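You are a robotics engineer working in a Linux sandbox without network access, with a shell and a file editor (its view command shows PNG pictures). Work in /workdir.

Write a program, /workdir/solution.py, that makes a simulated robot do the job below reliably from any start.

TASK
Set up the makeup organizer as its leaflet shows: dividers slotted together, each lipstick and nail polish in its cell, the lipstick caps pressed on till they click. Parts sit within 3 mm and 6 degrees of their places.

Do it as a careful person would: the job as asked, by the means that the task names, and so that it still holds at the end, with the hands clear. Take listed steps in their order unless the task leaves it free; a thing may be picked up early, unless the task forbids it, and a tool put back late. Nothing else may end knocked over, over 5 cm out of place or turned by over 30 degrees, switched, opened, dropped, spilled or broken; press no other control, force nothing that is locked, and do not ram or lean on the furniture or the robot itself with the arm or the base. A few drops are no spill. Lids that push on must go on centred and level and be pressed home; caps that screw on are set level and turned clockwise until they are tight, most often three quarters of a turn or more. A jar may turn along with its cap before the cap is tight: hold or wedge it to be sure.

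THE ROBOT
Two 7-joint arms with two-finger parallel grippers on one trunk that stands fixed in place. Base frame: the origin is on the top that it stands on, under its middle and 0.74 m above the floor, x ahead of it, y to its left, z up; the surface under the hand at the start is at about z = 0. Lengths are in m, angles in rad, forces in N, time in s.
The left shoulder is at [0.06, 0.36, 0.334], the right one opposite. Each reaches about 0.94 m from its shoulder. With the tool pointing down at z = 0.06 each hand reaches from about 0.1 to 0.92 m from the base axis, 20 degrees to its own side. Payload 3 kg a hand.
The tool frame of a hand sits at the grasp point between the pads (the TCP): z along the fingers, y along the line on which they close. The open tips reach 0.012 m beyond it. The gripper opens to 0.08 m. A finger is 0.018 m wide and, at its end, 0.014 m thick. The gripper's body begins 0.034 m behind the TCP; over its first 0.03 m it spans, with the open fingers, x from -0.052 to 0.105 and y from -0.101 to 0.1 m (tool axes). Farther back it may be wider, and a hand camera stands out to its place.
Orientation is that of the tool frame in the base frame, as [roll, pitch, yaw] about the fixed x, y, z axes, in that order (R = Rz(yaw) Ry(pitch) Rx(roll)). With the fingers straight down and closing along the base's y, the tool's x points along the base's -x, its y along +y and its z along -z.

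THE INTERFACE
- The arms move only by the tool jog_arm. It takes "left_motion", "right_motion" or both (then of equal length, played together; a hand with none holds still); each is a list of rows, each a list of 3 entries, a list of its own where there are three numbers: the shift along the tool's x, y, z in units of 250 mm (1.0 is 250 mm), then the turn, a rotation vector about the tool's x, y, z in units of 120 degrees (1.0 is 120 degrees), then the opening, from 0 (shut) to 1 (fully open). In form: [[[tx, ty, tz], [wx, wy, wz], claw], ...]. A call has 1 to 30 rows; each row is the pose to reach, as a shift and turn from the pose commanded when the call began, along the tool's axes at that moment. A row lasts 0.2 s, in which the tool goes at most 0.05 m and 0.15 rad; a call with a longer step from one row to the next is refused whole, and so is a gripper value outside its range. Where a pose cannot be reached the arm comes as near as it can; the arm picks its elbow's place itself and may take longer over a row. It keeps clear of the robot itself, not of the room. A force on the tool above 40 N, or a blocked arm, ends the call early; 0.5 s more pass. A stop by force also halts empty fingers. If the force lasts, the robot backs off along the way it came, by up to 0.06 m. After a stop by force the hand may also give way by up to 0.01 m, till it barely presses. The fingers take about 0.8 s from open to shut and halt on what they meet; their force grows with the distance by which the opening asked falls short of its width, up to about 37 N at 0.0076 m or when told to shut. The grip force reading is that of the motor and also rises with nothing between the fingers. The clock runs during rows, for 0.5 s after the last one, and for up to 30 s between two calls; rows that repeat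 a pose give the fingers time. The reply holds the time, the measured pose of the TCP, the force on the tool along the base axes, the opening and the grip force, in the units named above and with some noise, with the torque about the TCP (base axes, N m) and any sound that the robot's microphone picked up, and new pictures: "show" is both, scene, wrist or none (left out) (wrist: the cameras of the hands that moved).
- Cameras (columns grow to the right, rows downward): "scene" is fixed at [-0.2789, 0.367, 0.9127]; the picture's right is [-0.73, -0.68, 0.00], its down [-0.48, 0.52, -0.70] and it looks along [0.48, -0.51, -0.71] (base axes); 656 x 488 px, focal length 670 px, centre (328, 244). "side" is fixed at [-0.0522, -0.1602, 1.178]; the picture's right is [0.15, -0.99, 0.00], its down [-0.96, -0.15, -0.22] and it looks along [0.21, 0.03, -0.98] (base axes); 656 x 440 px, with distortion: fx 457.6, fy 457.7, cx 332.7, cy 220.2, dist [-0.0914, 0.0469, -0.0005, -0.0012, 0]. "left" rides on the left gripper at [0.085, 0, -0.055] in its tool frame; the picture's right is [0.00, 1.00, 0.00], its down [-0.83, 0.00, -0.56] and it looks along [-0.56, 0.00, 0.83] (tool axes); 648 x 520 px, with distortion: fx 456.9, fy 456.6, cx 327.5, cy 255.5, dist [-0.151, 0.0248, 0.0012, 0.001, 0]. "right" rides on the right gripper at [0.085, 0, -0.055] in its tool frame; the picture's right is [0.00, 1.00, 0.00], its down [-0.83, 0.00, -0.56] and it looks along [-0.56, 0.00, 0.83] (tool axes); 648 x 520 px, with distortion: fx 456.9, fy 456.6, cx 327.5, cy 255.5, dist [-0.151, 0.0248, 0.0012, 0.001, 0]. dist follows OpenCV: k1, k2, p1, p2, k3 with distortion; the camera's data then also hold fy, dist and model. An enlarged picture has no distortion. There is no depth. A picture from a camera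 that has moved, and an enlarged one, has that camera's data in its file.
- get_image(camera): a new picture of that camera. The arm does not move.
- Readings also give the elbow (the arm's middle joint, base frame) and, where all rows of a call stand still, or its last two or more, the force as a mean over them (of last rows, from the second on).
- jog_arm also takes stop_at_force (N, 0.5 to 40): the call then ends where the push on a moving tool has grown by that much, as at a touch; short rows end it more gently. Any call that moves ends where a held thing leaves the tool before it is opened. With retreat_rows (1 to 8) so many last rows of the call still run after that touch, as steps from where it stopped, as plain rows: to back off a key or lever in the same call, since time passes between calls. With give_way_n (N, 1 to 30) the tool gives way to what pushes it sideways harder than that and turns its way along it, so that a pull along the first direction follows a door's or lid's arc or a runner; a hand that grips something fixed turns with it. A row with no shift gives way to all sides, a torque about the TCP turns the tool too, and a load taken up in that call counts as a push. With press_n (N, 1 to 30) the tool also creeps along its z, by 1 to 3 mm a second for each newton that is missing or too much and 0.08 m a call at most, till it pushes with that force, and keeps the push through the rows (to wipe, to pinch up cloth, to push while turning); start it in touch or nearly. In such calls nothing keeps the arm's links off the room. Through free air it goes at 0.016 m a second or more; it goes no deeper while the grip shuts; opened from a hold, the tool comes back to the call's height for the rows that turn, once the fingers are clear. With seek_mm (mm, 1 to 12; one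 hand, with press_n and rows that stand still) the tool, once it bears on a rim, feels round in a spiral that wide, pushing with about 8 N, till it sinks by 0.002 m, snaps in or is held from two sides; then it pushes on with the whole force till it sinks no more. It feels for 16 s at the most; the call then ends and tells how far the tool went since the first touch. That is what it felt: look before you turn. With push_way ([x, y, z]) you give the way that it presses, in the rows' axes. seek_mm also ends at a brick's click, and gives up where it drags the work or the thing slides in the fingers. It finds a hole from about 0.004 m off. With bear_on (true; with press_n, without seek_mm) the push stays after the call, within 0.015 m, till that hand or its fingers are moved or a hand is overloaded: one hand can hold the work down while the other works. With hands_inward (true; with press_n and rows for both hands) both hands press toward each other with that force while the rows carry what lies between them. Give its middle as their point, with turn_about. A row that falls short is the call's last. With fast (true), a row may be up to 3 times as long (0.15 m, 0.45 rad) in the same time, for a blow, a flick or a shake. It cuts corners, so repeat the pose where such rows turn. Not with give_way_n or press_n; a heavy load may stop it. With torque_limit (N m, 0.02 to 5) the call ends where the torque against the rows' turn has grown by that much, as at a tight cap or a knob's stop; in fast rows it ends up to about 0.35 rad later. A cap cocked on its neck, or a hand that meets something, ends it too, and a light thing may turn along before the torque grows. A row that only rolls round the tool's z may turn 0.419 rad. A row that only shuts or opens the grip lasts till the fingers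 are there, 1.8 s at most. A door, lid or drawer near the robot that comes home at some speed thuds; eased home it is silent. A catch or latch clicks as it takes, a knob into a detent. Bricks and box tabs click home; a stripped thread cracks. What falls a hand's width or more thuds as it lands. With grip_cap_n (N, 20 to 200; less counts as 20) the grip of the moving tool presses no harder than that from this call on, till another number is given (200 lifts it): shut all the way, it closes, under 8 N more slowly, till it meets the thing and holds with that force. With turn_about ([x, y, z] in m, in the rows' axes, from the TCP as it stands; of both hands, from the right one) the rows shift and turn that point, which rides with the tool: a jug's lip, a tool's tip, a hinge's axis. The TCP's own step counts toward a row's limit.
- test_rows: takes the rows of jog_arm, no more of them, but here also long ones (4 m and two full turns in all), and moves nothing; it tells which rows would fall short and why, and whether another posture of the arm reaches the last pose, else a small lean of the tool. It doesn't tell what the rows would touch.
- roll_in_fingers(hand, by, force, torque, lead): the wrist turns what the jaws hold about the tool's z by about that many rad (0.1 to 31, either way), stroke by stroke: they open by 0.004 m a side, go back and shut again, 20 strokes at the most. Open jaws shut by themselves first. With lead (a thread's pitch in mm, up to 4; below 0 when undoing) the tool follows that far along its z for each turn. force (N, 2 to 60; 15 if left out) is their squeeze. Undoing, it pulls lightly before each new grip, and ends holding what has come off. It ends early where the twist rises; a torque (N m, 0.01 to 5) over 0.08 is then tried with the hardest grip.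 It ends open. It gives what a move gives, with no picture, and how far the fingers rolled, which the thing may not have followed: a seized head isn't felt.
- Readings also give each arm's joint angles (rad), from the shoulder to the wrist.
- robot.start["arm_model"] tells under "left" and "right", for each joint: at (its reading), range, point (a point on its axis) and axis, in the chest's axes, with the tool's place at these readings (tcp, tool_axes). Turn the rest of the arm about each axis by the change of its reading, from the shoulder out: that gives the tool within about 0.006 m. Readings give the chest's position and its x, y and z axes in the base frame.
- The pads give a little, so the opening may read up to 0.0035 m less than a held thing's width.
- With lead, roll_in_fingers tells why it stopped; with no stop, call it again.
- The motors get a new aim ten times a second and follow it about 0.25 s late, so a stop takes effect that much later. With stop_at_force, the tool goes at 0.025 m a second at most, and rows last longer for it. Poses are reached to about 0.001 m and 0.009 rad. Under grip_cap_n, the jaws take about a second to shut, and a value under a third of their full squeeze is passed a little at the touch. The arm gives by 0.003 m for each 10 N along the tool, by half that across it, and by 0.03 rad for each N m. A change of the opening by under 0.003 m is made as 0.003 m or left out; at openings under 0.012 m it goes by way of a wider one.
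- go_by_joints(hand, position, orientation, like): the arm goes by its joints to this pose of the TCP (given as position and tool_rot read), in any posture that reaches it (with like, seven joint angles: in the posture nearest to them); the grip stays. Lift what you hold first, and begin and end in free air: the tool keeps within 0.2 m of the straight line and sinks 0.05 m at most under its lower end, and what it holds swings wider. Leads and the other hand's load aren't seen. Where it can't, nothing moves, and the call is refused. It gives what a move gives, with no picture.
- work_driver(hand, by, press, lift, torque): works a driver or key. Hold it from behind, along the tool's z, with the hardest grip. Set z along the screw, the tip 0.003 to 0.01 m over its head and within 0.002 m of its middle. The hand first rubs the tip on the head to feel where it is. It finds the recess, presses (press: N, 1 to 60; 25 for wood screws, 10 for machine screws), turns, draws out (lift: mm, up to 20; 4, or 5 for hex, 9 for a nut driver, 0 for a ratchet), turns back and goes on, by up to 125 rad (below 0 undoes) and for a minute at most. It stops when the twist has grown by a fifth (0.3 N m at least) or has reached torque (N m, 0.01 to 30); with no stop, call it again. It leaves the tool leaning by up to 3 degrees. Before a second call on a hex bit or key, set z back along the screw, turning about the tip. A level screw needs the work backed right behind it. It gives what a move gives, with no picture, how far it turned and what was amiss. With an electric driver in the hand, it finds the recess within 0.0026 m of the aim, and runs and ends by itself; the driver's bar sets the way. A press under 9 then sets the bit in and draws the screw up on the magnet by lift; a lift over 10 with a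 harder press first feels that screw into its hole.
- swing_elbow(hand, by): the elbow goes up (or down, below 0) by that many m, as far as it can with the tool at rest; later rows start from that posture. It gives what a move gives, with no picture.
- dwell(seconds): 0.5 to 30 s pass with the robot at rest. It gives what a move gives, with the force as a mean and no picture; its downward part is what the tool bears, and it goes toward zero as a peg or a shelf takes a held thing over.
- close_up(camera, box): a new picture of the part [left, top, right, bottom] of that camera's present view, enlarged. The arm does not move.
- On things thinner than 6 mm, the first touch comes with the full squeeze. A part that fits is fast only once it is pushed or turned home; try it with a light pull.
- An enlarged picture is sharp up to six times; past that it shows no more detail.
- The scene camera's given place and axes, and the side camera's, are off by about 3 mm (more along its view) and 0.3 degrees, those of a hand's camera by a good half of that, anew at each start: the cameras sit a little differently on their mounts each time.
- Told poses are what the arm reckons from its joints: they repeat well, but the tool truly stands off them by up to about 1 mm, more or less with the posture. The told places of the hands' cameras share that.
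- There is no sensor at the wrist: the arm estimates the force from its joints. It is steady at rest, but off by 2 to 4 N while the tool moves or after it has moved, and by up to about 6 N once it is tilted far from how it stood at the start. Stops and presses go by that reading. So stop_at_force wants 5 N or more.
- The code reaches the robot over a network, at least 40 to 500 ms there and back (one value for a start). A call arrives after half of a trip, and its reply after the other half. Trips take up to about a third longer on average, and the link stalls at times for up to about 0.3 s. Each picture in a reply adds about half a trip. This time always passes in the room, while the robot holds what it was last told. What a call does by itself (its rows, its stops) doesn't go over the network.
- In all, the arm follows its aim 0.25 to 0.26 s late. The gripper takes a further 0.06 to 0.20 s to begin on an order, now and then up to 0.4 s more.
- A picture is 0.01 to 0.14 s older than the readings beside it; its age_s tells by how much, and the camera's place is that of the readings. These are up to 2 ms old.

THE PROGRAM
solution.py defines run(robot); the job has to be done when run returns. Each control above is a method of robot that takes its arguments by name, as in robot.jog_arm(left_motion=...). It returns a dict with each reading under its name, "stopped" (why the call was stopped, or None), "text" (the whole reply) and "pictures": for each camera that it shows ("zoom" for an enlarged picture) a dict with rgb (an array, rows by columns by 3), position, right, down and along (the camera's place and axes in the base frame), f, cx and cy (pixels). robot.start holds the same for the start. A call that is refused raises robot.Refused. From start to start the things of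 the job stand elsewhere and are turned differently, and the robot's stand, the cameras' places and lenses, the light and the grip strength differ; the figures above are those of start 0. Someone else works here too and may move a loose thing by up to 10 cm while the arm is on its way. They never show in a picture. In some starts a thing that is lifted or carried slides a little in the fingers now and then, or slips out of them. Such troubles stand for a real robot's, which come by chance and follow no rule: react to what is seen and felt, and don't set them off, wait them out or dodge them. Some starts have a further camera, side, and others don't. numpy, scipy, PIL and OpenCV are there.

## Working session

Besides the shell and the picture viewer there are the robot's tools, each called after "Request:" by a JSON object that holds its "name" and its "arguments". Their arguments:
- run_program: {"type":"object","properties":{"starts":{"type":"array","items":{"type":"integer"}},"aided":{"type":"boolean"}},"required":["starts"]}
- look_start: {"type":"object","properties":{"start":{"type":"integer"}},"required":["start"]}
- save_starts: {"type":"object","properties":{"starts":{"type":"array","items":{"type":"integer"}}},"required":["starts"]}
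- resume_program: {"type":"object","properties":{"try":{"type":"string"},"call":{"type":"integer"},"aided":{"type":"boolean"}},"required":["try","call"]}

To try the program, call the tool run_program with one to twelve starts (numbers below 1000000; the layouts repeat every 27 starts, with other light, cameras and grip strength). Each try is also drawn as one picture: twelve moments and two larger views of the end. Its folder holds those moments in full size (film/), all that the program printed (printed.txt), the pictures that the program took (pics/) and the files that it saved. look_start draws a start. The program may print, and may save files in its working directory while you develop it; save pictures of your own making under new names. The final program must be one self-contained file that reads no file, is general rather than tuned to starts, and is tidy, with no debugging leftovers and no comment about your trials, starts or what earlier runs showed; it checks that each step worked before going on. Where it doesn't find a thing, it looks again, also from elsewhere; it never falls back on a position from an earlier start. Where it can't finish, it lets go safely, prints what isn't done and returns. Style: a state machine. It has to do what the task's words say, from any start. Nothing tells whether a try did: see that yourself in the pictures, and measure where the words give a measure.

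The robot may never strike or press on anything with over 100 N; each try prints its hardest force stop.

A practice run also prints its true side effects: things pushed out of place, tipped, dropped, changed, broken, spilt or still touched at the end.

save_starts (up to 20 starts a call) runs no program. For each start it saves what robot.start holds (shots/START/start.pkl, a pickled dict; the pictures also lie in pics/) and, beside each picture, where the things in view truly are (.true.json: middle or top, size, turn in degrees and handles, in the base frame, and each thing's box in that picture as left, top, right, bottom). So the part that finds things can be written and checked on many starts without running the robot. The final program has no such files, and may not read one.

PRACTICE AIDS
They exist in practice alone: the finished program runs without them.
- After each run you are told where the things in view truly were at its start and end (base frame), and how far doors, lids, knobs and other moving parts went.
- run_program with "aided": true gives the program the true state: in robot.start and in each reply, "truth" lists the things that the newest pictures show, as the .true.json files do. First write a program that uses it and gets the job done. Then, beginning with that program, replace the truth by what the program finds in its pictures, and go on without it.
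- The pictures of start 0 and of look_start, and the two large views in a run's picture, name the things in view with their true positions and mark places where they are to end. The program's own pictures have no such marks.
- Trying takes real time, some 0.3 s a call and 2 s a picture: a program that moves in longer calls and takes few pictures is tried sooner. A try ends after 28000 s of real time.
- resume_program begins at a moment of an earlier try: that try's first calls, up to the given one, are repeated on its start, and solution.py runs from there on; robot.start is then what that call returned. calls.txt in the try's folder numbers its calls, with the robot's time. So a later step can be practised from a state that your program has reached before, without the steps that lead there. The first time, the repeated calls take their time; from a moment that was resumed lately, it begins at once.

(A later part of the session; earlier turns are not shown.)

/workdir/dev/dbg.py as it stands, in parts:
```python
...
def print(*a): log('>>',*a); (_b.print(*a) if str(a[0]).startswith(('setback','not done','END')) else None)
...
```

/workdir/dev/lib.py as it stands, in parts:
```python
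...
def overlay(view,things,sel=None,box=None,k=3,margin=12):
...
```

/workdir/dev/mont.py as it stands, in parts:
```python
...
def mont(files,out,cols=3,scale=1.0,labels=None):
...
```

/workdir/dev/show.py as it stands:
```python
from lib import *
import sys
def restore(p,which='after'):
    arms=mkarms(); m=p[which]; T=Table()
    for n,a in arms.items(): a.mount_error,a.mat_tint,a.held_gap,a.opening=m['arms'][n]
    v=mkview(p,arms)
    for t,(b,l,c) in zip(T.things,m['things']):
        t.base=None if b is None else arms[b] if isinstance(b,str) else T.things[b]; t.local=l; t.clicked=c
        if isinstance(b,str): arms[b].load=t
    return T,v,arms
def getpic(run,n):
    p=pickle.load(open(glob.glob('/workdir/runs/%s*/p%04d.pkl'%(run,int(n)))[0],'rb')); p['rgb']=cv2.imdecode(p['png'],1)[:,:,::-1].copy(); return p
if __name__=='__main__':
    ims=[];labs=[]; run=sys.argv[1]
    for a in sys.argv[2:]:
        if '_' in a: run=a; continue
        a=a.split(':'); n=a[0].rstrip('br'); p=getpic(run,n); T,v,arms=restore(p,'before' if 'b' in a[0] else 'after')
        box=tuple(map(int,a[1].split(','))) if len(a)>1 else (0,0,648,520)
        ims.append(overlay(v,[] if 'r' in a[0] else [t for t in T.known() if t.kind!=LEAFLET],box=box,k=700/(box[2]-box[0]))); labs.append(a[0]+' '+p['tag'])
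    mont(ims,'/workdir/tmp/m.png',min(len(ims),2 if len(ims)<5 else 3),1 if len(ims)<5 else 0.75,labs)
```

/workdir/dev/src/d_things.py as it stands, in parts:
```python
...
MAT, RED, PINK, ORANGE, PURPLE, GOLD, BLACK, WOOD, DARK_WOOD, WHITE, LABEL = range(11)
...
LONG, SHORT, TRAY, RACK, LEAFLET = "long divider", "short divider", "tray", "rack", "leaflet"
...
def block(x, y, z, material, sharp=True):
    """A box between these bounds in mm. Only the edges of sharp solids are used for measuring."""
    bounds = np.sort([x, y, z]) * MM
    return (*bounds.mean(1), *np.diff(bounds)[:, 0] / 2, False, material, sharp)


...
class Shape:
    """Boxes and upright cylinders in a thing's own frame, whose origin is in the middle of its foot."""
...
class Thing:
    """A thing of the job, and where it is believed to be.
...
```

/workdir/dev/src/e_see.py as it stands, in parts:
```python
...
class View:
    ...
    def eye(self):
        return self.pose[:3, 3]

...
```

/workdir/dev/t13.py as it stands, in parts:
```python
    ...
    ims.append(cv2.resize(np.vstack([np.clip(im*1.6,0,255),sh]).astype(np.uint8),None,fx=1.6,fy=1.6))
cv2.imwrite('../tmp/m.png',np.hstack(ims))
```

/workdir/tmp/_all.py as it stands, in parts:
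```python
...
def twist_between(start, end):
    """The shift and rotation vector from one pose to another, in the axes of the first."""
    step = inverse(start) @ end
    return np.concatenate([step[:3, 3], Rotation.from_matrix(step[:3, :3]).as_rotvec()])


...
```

```bash
cd /workdir/dev; cat > t17.py <<'E'
from show import *
ims=[];labs=[]
for n,box in ((29,(60,340,330,520)),(138,(190,340,460,520)),(149,(190,340,460,520)),(117,(190,340,460,520))):
    p=getpic('012_start2',n); T,v,arms=restore(p); a=v.arm
    if n==29: a.mount_error=restore(getpic('012_start2',138))[2]['right'].mount_error
    print(n,a.name,a.gap,twist_between(np.eye(4),a.mount_error)*np.repeat([1e3,57.3],3))
    th=Thing(RACK); g=a.gap*500; th.shape=Shape([block((-9,9),(s*g,s*(g+8)),(-8,12),BLACK) for s in (-1,1)]); th.pose=a.pose; v.usable[:]=1
    ims.append(overlay(v,[th],box=box,k=700/270)); labs.append(str(n))
mont(ims,'../tmp/m.png',2,1,labs)
E
python3 t17.py
```

```text
29 right 0.0799 [ 0.683 -2.069  0.451 -0.177  0.161 -0.209]
138 right 0.022 [ 0.683 -2.069  0.451 -0.177  0.161 -0.209]
149 right 0.0031 [ 0.683 -2.069  0.451 -0.177  0.161 -0.209]
117 left 0.0031 [-1.212  0.375 -1.281  0.048  0.014  0.023]
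```

View /workdir/tmp/m.png

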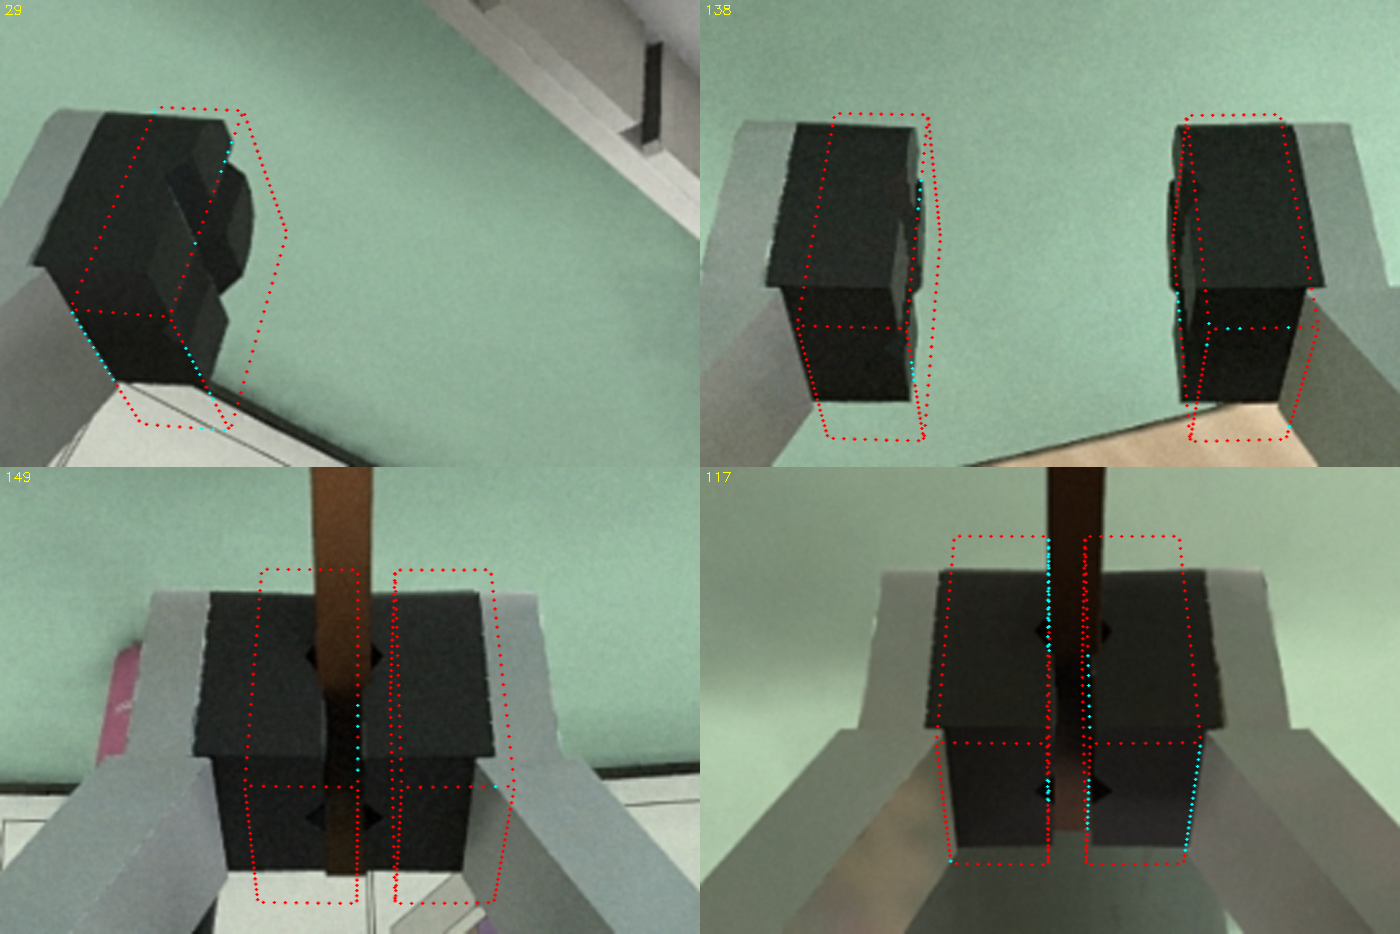

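```bash
cd /workdir/dev && wc -l src/*.py *.py && cat src/a_geom.py src/b_arm.py src/c_drive.py
```

```text
   108 src/a_geom.py
   346 src/b_arm.py
   120 src/c_drive.py
   260 src/d_things.py
   283 src/e_see.py
   172 src/f_find.py
   257 src/g_plan.py
   288 src/h_job.py
    40 base0.py
    40 col.py
    82 dbg.py
    50 dims.py
     6 ed.py
    49 exp1.py
    37 exp2.py
     7 exp3.py
    24 exp4.py
    34 expc.py
    66 kin0.py
    15 km.py
    43 lib.py
     8 load.py
    15 mont.py
    20 show.py
    29 stats.py
    19 t1.py
    21 t10.py
    16 t11.py
    18 t12.py
    11 t13.py
     8 t14.py
    29 t15.py
    15 t16.py
     9 t17.py
    20 t2.py
    22 t3.py
    31 t4.py
    14 t5.py
     9 t6.py
    11 t7.py
    23 t8.py
    46 t9.py
  2721 total
"""Set up the makeup organizer: dividers, lipsticks, caps, nail polishes.

Lengths are in metres and angles in radians. A pose is a 4 x 4 matrix in the base frame.
"""
import collections
import functools
import itertools
import math

import cv2
import numpy as np
from scipy.spatial.transform import Rotation

MM = 0.001
DEG = math.pi / 180
X, Y, Z = 0, 1, 2


class Setback(Exception):
    """A step did not work; the job looks again and decides anew."""


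# ---------------------------------------------------------------- geometry

def rot(axis, angle):
    """Rotation matrices about a coordinate axis, for one angle or an array of them."""
    angle = np.asarray(angle, float)
    cos, sin = np.cos(angle), np.sin(angle)
    i, j = (axis + 1) % 3, (axis + 2) % 3
    matrix = np.zeros(angle.shape + (3, 3))
    matrix[..., axis, axis] = 1
    matrix[..., i, i] = matrix[..., j, j] = cos
    matrix[..., j, i], matrix[..., i, j] = sin, -sin
    return matrix


def make_pose(position=(0, 0, 0), rotation=np.eye(3)):
    pose = np.eye(4)
    pose[:3, :3], pose[:3, 3] = rotation, position
    return pose


def shift(x=0.0, y=0.0, z=0.0):
    return make_pose((x, y, z))


def turn(axis, angle):
    return make_pose(rotation=rot(axis, angle))


def inverse(pose):
    return make_pose(-pose[:3, :3].T @ pose[:3, 3], pose[:3, :3].T)


def apply(pose, points):
    return np.asarray(points, float) @ pose[:3, :3].T + pose[:3, 3]


def twist_pose(twist):
    """The pose for a shift and a rotation vector, given as six numbers."""
    return make_pose(twist[:3], Rotation.from_rotvec(twist[3:]).as_matrix())


def twist_between(start, end):
    """The shift and rotation vector from one pose to another, in the axes of the first."""
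    step = inverse(start) @ end
    return np.concatenate([step[:3, 3], Rotation.from_matrix(step[:3, :3]).as_rotvec()])


def adjoint(pose):
    """The matrix that takes a small twist from a pose's own axes to those in which the pose is given."""
    rotation = pose[:3, :3]
    return np.block([[rotation, np.cross(pose[:3, 3], rotation.T).T], [np.zeros((3, 3)), rotation]])


def above(pose, height):
    return shift(z=height) @ pose


def line_between(start, end, step=0.02):
    """Poses along a straight move, without its start."""
    twist = twist_between(start, end)
    count = max(1, math.ceil(max(norm(twist[:3]), 0.1 * norm(twist[3:])) / step))
    return [start @ twist_pose(twist * k / count) for k in range(1, count + 1)]


def norm(vector):
    return np.linalg.norm(vector, axis=-1)


def unit(vector):
    vector = np.asarray(vector, float)
    return vector / np.maximum(norm(vector), 1e-12)[..., None]


def wrap(angle, period=2 * math.pi):
    return (angle + period / 2) % period - period / 2


def heading(vector):
    return math.atan2(vector[Y], vector[X])


def flat_distance(pose, other):
    return norm(pose[:2, 3] - other[:2, 3])


TOOL_DOWN = turn(Y, math.pi)


# ---------------------------------------------------------------- the arms and what they may hit

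UPPER_ARM = np.array([0.0825, 0, 0.316])
FOREARM = np.array([-0.0825, 0, 0.384])
WRIST_TO_TOOL = np.array([-0.088, 0, 0.207])
PARKED = np.array([-0.8, -0.3, 0.0, 2.35, 0.0, 1.09, -0.3])
READY = np.array([0.2, -0.35, 0.0, 2.4, 0.0, 1.09, 0.0])

# Balls that cover the right arm: link, centre in that link's frame, radius. The left arm mirrors it.
BALLS = np.array([
    (0, 0, 0, -0.30, 0.075), (0, -0.07, 0, -0.29, 0.08), (0, 0, 0, -0.24, 0.068), (0, 0, 0, -0.18, 0.06),
    (0, 0, 0, -0.12, 0.06), (1, 0, -0.08, 0, 0.06), (1, 0, -0.03, 0, 0.062), (1, 0, -0.025, -0.07, 0.06),
    (2, 0, 0.03, 0, 0.062), (2, 0, 0.08, 0, 0.06), (2, 0, 0.025, 0.07, 0.06), (2, 0, 0, 0.12, 0.06),
    (2, 0, 0, 0.17, 0.06), (3, 0, 0, 0.216, 0.06), (3, 0.03, 0.015, 0.265, 0.055),
    (3, 0.0825, 0.06, 0.316, 0.055), (3, 0.0825, 0.02, 0.316, 0.055), (4, 0, -0.02, 0, 0.055),
    (4, 0, -0.06, 0, 0.055), (4, -0.06, -0.01, 0.05, 0.055), (4, -0.0825, 0, 0.1, 0.06),
    (5, 0, 0, -0.22, 0.06), (5, 0, 0.04, -0.175, 0.05), (5, 0, 0.078, -0.125, 0.036),
    (5, 0, 0.088, -0.07, 0.036), (5, 0, 0.075, 0, 0.055), (6, 0, 0, 0, 0.052), (6, -0.085, 0, 0.01, 0.048),
    (6, -0.085, 0, -0.035, 0.05), (7, 0, 0, -0.135, 0.048), (7, 0, 0.075, -0.088, 0.03),
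    (7, 0, -0.075, -0.088, 0.03), (7, 0, 0, -0.08, 0.035), (7, 0, 0.078, -0.058, 0.027),
    (7, 0, -0.078, -0.058, 0.027), (7, 0.087, 0, -0.058, 0.025)])
BALL_LINK, BALL_CENTRE, BALL_RADIUS = BALLS[:, 0].astype(int), BALLS[:, 1:4], BALLS[:, 4]
OWN_PAIRS = np.array([(i, j) for i, j in itertools.combinations(range(len(BALLS)), 2)
                      if (BALL_LINK[i] <= 1 and BALL_LINK[j] >= 5) or (BALL_LINK[i] <= 3 and BALL_LINK[j] >= 6)
                      or (BALL_LINK[i] == 5 and BALL_CENTRE[i, Z] < -0.1 and BALL_CENTRE[j, Z] > -0.1
                          and BALL_LINK[j] == 7)])
TRUNK = np.array([(0.015 - 0.225 * z, 0, z, 0.025) for z in np.arange(0.1, 0.76, 0.03)]
                 + [(x, 0, 0.08, 0.032) for x in (-0.09, -0.05, -0.01, 0.035)] + [(0, 0, 0.025, 0.05)]
                 + [(-0.14, y, 0.82, 0.07) for y in (-0.05, 0, 0.05)])
WORK_LOW, WORK_HIGH = np.array([-0.45, -0.85]), np.array([0.69, 0.9])
ABOVE_THINGS, ABOVE_LEAFLET = 0.07, 0.27
ARM_MARGIN = 0.012
HAND_MARGIN = 0.022
JOINT_WEIGHTS = np.array([1, 1, 1, 1, 0.6, 0.6, 0.3])
FULL_OPENING = 0.08


def hand_boxes(opening):
    """The lowest and highest corners of boxes that cover a hand, in its tool frame."""
    half = opening / 2
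    return np.array([
        [(-0.032, -0.102, -0.125), (0.032, 0.102, -0.034)],
        [(-0.045, -0.045, -0.21), (0.045, 0.045, -0.1)],
        [(-0.052, -0.05, -0.1), (-0.03, 0.05, -0.043)],
        [(0.03, -0.018, -0.09), (0.09, 0.018, -0.046)],
        [(0.09, -0.018, -0.09), (0.104, 0.018, -0.055)],
        [(-0.009, half, -0.008), (0.009, half + 0.0145, 0.012)],
        [(-0.009, -half - 0.0145, -0.008), (0.009, -half, 0.012)],
        [(-0.0105, half, -0.034), (0.0105, half + 0.026, -0.008)],
        [(-0.0105, -half - 0.026, -0.034), (0.0105, -half, -0.008)]])


def box_corners(boxes):
    picks = np.array(list(itertools.product((0, 1), repeat=3)))
    return boxes[:, picks, np.arange(3)].reshape(-1, 3)


def box_gap(boxes, pose, balls):
    """The least distance between boxes that ride on a pose and balls (x, y, z, radius)."""
    local = (balls[:, :3] - pose[:3, 3]) @ pose[:3, :3]
    near = ((local > boxes[:, 0].min(0) - 0.04 - balls[:, 3:]) & (local < boxes[:, 1].max(0) + 0.04 + balls[:, 3:])).all(1)
    if not near.any():
        return 0.04
    local = local[near, None]
    beyond = np.maximum(boxes[:, 0] - local, local - boxes[:, 1])
    distance = norm(np.maximum(beyond, 0)) + np.minimum(beyond.max(-1), 0)
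    return min(0.04, (distance - balls[near, 3:]).min())


class Arm:
    """One arm's kinematics, and what it was last told."""

    def __init__(self, name, start):
        model = start["arm_model"][name]
        self.name = name
        self.shoulder = np.array(start["chest position"]) + model["point"][0]
        self.mirror = np.array([1.0, np.sign(model["axis"][0][Z]), 1.0])
        self.limits = np.array(model["range"])
        self.joints = self.pose = self.aim = self.force = self.gap = None
        self.opening = FULL_OPENING
        self.load = self.held_gap = None
        self.mount_error = np.eye(4)
        self.mat_tint = None

    def read(self, reply):
        name = self.name
        self.joints = np.array(reply[name + "_joint angles"])
        self.pose = make_pose(reply[name + "_position"],
                              Rotation.from_euler("xyz", reply[name + "_tool_rot"]).as_matrix())
        self.force = np.array(reply[name + "_ft_force"])
        self.gap = reply[name + "_finger_gap"]

    @staticmethod
    def chain(joints):
        """Origins and axes of the links of a right arm, about its shoulder."""
        axes = [np.broadcast_to(np.eye(3), joints.shape[:-1] + (3, 3))]
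        for k in range(7):
            axes.append(axes[-1] @ rot(Y if k % 2 else Z, joints[..., k]))
        elbow = axes[3] @ UPPER_ARM
        wrist = elbow + axes[4] @ FOREARM
        return [0 * elbow] * 4 + [elbow, wrist, wrist, wrist + axes[6] @ WRIST_TO_TOOL], axes

    def to_chain(self, pose):
        return (pose[:3, 3] - self.shoulder) * self.mirror, pose[:3, :3] * np.outer(self.mirror, self.mirror)

    def tool_at(self, joints):
        origins, axes = self.chain(joints)
        poses = np.tile(np.eye(4), joints.shape[:-1] + (1, 1))
        poses[..., :3, :3] = axes[7] * np.outer(self.mirror, self.mirror)
        poses[..., :3, 3] = origins[7] * self.mirror + self.shoulder
        return poses

    def ball_centres(self, joints):
        origins, axes = self.chain(joints)
        origins, axes = np.stack(origins, -2)[..., BALL_LINK, :], np.stack(axes, -3)[..., BALL_LINK, :, :]
        return (origins + (axes @ BALL_CENTRE[:, :, None])[..., 0]) * self.mirror + self.shoulder

    def balls(self, joints=None):
        return np.column_stack([self.ball_centres(self.joints if joints is None else joints), BALL_RADIUS])

    def joint_room(self, joints):
        return np.minimum(joints - self.limits[:, 0], self.limits[:, 1] - joints).min(-1)

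    def postures(self, pose):
        """The joint angles that reach a pose, for a sweep of the last joint."""
        position, rotation = self.to_chain(pose)
        q7 = np.arange(self.limits[6, 0], self.limits[6, 1], 0.04)
        hand = rotation @ rot(Z, -q7)
        wrist = position - hand @ WRIST_TO_TOOL
        upper, fore = norm(UPPER_ARM), norm(FOREARM)
        bend = (norm(wrist) ** 2 - upper ** 2 - fore ** 2) / (2 * upper * fore)
        q4 = (np.arccos(np.clip(bend, -1, 1)) + math.atan2(UPPER_ARM[X], UPPER_ARM[Z])
              - math.atan2(FOREARM[X], FOREARM[Z]))
        in_forearm = rot(Y, -q4) @ UPPER_ARM + FOREARM
        in_hand = np.einsum("nji,nj->ni", hand, wrist)
        sine = -in_hand[:, Y] / in_forearm[:, X]
        valid = (abs(bend) < 1) & (abs(sine) < 1)
        hand, q4, q7, in_forearm, in_hand, sine = (a[valid] for a in (hand, q4, q7, in_forearm, in_hand, sine))
        found = []
        for q5 in (np.arcsin(sine), wrap(math.pi - np.arcsin(sine))):
            q6 = wrap(np.arctan2(in_forearm[:, X] * np.cos(q5), in_forearm[:, Z])
                      - np.arctan2(in_hand[:, X], in_hand[:, Z]))
            axes = hand @ rot(Y, -q6) @ rot(Z, -q5) @ rot(Y, -q4)
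            q1 = np.arctan2(axes[:, Y, Z], axes[:, X, Z])
            q2 = np.arccos(np.clip(axes[:, Z, Z], -1, 1))
            q3 = np.arctan2(axes[:, Z, Y], -axes[:, Z, X])
            found.append(np.column_stack([q1, q2, q3, q4, q5, q6, q7]))
            found.append(np.column_stack([wrap(q1 + math.pi), -q2, wrap(q3 + math.pi), q4, q5, q6, q7]))
        found = np.concatenate(found)
        return found[self.joint_room(found) > 0]

    def follow(self, joints, pose):
        """The least change of these postures that brings the tool to a nearby pose, and which got there."""
        position, rotation = self.to_chain(pose)
        for _ in range(4):
            origins, axes = self.chain(joints)
            error = np.hstack([position - origins[7],
                               Rotation.from_matrix(rotation @ axes[7].transpose(0, 2, 1)).as_rotvec()])
            lines = np.stack([axes[k + 1][..., Y if k % 2 else Z] for k in range(7)], 1)
            levers = origins[7][:, None] - np.stack(origins[1:], 1)
            jacobian = np.concatenate([np.cross(lines, levers), lines], 2)
            normal = jacobian.transpose(0, 2, 1) @ jacobian + 1e-5 * np.eye(6)
            joints = joints + (jacobian @ np.linalg.solve(normal, error[..., None]))[..., 0]
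        return joints, norm(error) < 0.002

    def strain(self, joints):
        """How awkward postures are: twisted, stretched or near the end of a joint's range."""
        return (0.4 * abs(joints[..., 2]) + 0.4 * abs(joints[..., 4]) + 0.08 * abs(joints[..., 6] + 0.4)
                + 6 * np.maximum(0.25 - self.joint_room(joints), 0) + 1.5 * np.maximum(1.2 - joints[..., 3], 0))


class Room:
    """Distances between the robot and everything else."""

    def __init__(self, arms, table):
        self.arms, self.table = arms, table

    def other(self, arm):
        return next(a for a in self.arms if a is not arm)

    @property
    def floor(self):
        """How low a hand may go: it stays high until the leaflet has been found."""
        return ABOVE_LEAFLET if self.table.leaflet.pose is None else 0.0

    def obstacles(self, *but):
        """The trunk, the arms' feet and the surfaces of all things that are not in a hand, as balls."""
        fixed = np.concatenate([TRUNK] + [arm.balls()[BALL_LINK == 0] for arm in self.arms]) + (0, 0, 0, 6 * MM)
        return np.concatenate([fixed] + [thing.balls() for thing in self.table.known(*but)
                                         if thing.base not in self.arms])

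    def hand_gap(self, pose, opening, balls):
        """The least distance of a hand from the balls and the edge of the work space."""
        boxes = hand_boxes(opening)
        corners = apply(pose, box_corners(boxes))
        return min(box_gap(boxes, pose, balls), (corners[:, :2] - WORK_LOW).min(), (WORK_HIGH - corners[:, :2]).min())

    def hand_height(self, pose, opening):
        return apply(pose, box_corners(hand_boxes(opening)))[:, Z].min() - self.floor

    def arm_gap(self, arm, joints, other_joints=None):
        """For each posture, the least distance of the links from the robot itself and from the room."""
        centres = arm.ball_centres(joints)
        first, second = OWN_PAIRS.T
        gaps = [norm(centres[:, first] - centres[:, second]) - BALL_RADIUS[first] - BALL_RADIUS[second]]
        centres, radii = centres[:, BALL_LINK >= 2], BALL_RADIUS[BALL_LINK >= 2]
        links = BALL_LINK[BALL_LINK >= 2] < 7
        balls = np.concatenate([TRUNK, self.other(arm).balls(other_joints)])
        flat = centres.reshape(-1, 3)
        squares = (flat ** 2).sum(1)[:, None] + (balls[:, :3] ** 2).sum(1) - 2 * flat @ balls[:, :3].T
        gaps.append((np.sqrt(np.maximum(squares, 0)) - balls[:, 3]).min(1).reshape(len(joints), -1) - radii - 0.008)
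        lowest = np.maximum(ABOVE_THINGS, self.floor * (centres[:, links, X] > 0.3))
        gaps.append(centres[:, links, Z] - radii[links] - lowest)
        gaps.append(np.minimum(centres[..., :2] - WORK_LOW, WORK_HIGH - centres[..., :2]).min(-1) - radii + 0.015)
        if self.table.leaflet.pose is not None:
            gaps.append(self.table.leaflet.distance(centres[:, links]) - radii[links] - 0.005)
        return np.concatenate(gaps, 1).min(1)

    def best_posture(self, arm, poses, other_joints=PARKED, shun=()):
        """The easiest way for an arm to run straight through the poses: (cost, first joints) or None.

        The last pose is the tightest, so the search begins there and works back.
        """
        joints = arm.postures(poses[-1])
        cost = arm.strain(joints)
        order = np.argsort(cost)[arm.joint_room(joints[np.argsort(cost)]) > 0.04]
        if not len(order):
            return None
        joints, cost = joints[order], cost[order]
        gap = self.arm_gap(arm, joints, other_joints)
        keep = np.flatnonzero(gap > ARM_MARGIN)
        keep = keep[::max(1, len(keep) // 24)]
        joints, cost, gap = joints[keep], cost[keep], gap[keep]
        for later, earlier in zip(poses[:0:-1], poses[-2::-1]):
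            for pose in line_between(later, earlier, 0.04):
                if not len(joints):
                    return None
                moved, arrived = arm.follow(joints, pose)
                gap = np.minimum(gap, self.arm_gap(arm, moved, other_joints))
                keep = (arrived & (gap > ARM_MARGIN) & (arm.joint_room(moved) > 0.03)
                        & (abs(moved - joints).max(1) < 0.6))
                joints, cost, gap = moved[keep], np.maximum(cost, arm.strain(moved))[keep], gap[keep]
        cost = cost + 40 * np.maximum(0.04 - gap, 0)
        for name, bad in shun:
            if name == arm.name and len(joints):
                cost[abs(joints - bad).max(1) < 0.25] = np.inf
        if not np.isfinite(cost).any():
            return None
        return cost.min(), joints[cost.argmin()]


class Route:
    """A search for a way through free air from where an arm is to a posture."""

    def __init__(self, room, arm, goal):
        self.room, self.arm = room, arm
        self.balls = room.obstacles()
        self.ends = np.array([arm.joints, goal])
        poses = [arm.tool_at(joints) for joints in self.ends]
        self.end_places = np.array([pose[:3, 3] for pose in poses])
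        self.end_arm_gaps = room.arm_gap(arm, self.ends)
        self.end_hand_gaps = np.array([self.hand_gap(pose) for pose in poses])

    def hand_gap(self, pose):
        load, opening = self.arm.load, max(self.arm.opening, self.arm.gap)
        gap = min(self.room.hand_gap(pose, opening, self.balls), self.room.hand_height(pose, opening) - 0.03)
        return gap if load is None else min(gap, load.gap_to(pose @ load.local, self.balls))

    def is_clear(self, start, end):
        """Whether the arm can go between two postures with all joints turning evenly.

        Only near the two ends of the route may it come as close to anything as it is there.
        """
        count = max(3, math.ceil(abs(end - start).max() / 0.04))
        joints = np.linspace(start, end, count)
        needed = (self.end_arm_gaps + 0.01 * norm(joints[:, None] - self.ends)).min(1)
        if (self.room.arm_gap(self.arm, joints) < np.minimum(needed, ARM_MARGIN + 0.005) - 0.002).any():
            return False
        poses = self.arm.tool_at(joints)
        places = poses[:, :3, 3]
        if places[:, Z].min() < min(places[0, Z], places[-1, Z]) - 0.035:
            return False
        needed = (self.end_hand_gaps + 0.15 * norm(places[:, None] - self.end_places)).min(1)
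        return all(self.hand_gap(pose) > min(least, HAND_MARGIN) - 0.002 for pose, least in zip(poses, needed))

    def raised(self, joints):
        """A posture and those that bring the hand straight up from it."""
        arm, chain = self.arm, [joints]
        for rise in (0.03, 0.05, 0.07):
            higher, arrived = arm.follow(chain[-1][None], shift(z=rise) @ arm.tool_at(chain[-1]))
            if not (arrived[0] and arm.joint_room(higher[0]) > 0.02 and self.is_clear(chain[-1], higher[0])):
                break
            chain.append(higher[0])
        return chain

    def find(self):
        """The postures to go through, or None."""
        start, goal = self.ends
        if self.is_clear(start, goal):
            return [goal]
        trees = [[(joints, k - 1) for k, joints in enumerate(self.raised(end))] for end in self.ends]
        random, limits = np.random.default_rng(0), self.arm.limits
        grown = trees
        for attempt in range(500):
            for tree in grown:
                facing = trees[tree is trees[0]]
                nearest = self.nearest(facing, tree[-1][0])
                if self.is_clear(tree[-1][0], facing[nearest][0]):
                    path = self.branch(tree, len(tree) - 1)[::-1] + self.branch(facing, nearest)
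                    return self.shorten(path if tree is trees[0] else path[::-1])
            middle = (READY, start, goal, start + (goal - start) * random.random())[attempt % 4]
            aim = np.clip(middle + random.normal(0, min(0.02 * attempt, 0.7), 7), limits[:, 0] + 0.1, limits[:, 1] - 0.1)
            grown = [tree for tree in trees if self.grow(tree, aim)]
        return None

    def grow(self, tree, aim):
        nearest = self.nearest(tree, aim)
        origin = tree[nearest][0]
        for reach in (1.2, 0.4):
            joints = origin + (aim - origin) * min(1, reach / max(norm(aim - origin), 1e-6))
            if self.arm.tool_at(joints)[Z, 3] > 0.15 and self.is_clear(origin, joints):
                tree.append((joints, nearest))
                return True
        return False

    @staticmethod
    def nearest(tree, joints):
        return int(norm((np.array([node[0] for node in tree]) - joints) * JOINT_WEIGHTS).argmin())

    @staticmethod
    def branch(tree, index):
        found = []
        while index >= 0:
            joints, index = tree[index]
            found.append(joints)
        return found

    def shorten(self, path):
        kept, index = [], 0
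        while index < len(path) - 1:
            index = next((k for k in range(len(path) - 1, index + 1, -1) if self.is_clear(path[index], path[k])),
                         index + 1)
            kept.append(path[index])
        return kept


# ---------------------------------------------------------------- moving and taking pictures

CAMERA_MOUNT = make_pose((0.085, 0, -0.055), np.array([[0, -0.8285, -0.56], [1, 0, 0], [0, -0.56, 0.8285]]))
ROW_SHIFT, ROW_TURN, MOST_ROWS = 0.25, 120 * DEG, 30


class Driver:
    """The robot's controls, in terms of poses."""

    def __init__(self, robot, table):
        self.robot = robot
        self.arms = [Arm(name, robot.start) for name in ("left", "right")]
        self.room = Room(self.arms, table)
        self.shunned = []
        self.reply = None
        self.take(robot.start)
        for arm in self.arms:
            arm.aim = arm.pose

    def take(self, reply):
        self.reply = reply
        for arm in self.arms:
            arm.read(reply)
        for arm in self.arms:
            if arm.load is not None and arm.gap < 0.4 * arm.held_gap:
                dropped, arm.load, arm.aim = arm.load, None, arm.pose
                dropped.lose()
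                raise Setback("the %s slipped out of the fingers" % dropped.name)

    @staticmethod
    def rows(arm, twists):
        return [[(twist[:3] / ROW_SHIFT).tolist(), (twist[3:] / ROW_TURN).tolist(), arm.opening / FULL_OPENING]
                for twist in twists]

    def jog(self, arm, goal, step=0.03, pause=0, **options):
        """Move straight to a pose, so far in each row. Tells whether the hand arrived."""
        twist = twist_between(arm.aim, goal)
        count = max(1, math.ceil(max(norm(twist[:3]) / step, norm(twist[3:]) / 0.12)))
        if count + pause > MOST_ROWS:
            return (self.jog(arm, arm.aim @ twist_pose(twist / 2), step, **options)
                    and self.jog(arm, goal, step, pause, **options))
        twists = [twist * min(k / count, 1) for k in range(1, count + pause + 1)]
        self.take(self.robot.jog_arm(**{arm.name + "_motion": self.rows(arm, twists)}, **options))
        miss = twist_between(goal, arm.pose)
        arrived = not self.reply["stopped"] and norm(miss[:3]) < 6 * MM and norm(miss[3:]) < 2.5 * DEG
        arm.aim = goal if arrived else arm.pose
        return arrived

    def feel(self, arm, goal, step, force):
        """Move slowly towards a pose till something pushes back. Tells whether the hand got there."""
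        return self.jog(arm, goal, step, stop_at_force=force)

    def set_opening(self, arm, opening, **options):
        arm.opening = float(np.clip(opening, 0, FULL_OPENING))
        self.jog(arm, arm.aim, pause=2, **options)

    def can_jog(self, arm, goal):
        rows = self.rows(arm, [twist_between(arm.aim, pose) for pose in line_between(arm.aim, goal)])
        return "fall short" not in self.robot.test_rows(**{arm.name + "_motion": rows})["text"]

    def travel(self, arm, joints):
        """Go through free air to a posture."""
        for _ in range(3):
            if abs(arm.joints - joints).max() < 0.004:
                return
            route = Route(self.room, arm, joints).find()
            if route is None:
                break
            steps = [step for start, end in zip([arm.joints] + route, route)
                     for step in np.linspace(start, end, math.ceil(norm((end - start) * JOINT_WEIGHTS) / 0.9) + 1)[1:]]
            if all(self.go_by_joints(arm, step) for step in steps):
                return
        self.shunned.append((arm.name, joints))
        raise Setback("the %s arm found no way" % arm.name)

    def go_by_joints(self, arm, joints):
        pose = arm.tool_at(joints)
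        try:
            self.take(self.robot.go_by_joints(
                hand=arm.name, position=pose[:3, 3].tolist(), like=joints.tolist(),
                orientation=Rotation.from_matrix(pose[:3, :3]).as_euler("xyz").tolist()))
        except self.robot.Refused:
            return False
        arrived = not self.reply["stopped"] and norm(arm.pose[:3, 3] - pose[:3, 3]) < 5 * MM
        arm.aim = pose if arrived else arm.pose
        return arrived and abs(arm.joints - joints).max() < 0.3

    def park(self, arm):
        if abs(arm.joints - PARKED).max() > 0.15:
            self.travel(arm, PARKED)

    def bring(self, arm, joints):
        """Get the other arm out of the way, then go to a posture."""
        self.park(self.room.other(arm))
        self.travel(arm, joints)

    def try_to_bring(self, arm, joints):
        load = arm.load
        try:
            self.bring(arm, joints)
        except Setback:
            if arm.load is not load:
                raise
            return False
        return True

    def picture(self, arm, box=None):
        if box is None:
            data = self.robot.get_image(camera=arm.name)["pictures"][arm.name]
        else:
            data = self.robot.close_up(camera=arm.name, box=[int(v) for v in box])["pictures"]["zoom"]
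        return View(data, arm, np.concatenate([TRUNK, arm.balls()[BALL_LINK <= 1], self.room.other(arm).balls()]))


def viewing_pose(point, distance, yaw, pitch):
    """The tool pose at which the hand's camera looks at a point; at 34 degrees of pitch it looks straight down."""
    rotation = (turn(Z, yaw) @ TOOL_DOWN @ turn(Y, pitch) @ CAMERA_MOUNT)[:3, :3]
    return make_pose(point, rotation) @ shift(z=-distance) @ inverse(CAMERA_MOUNT)
```

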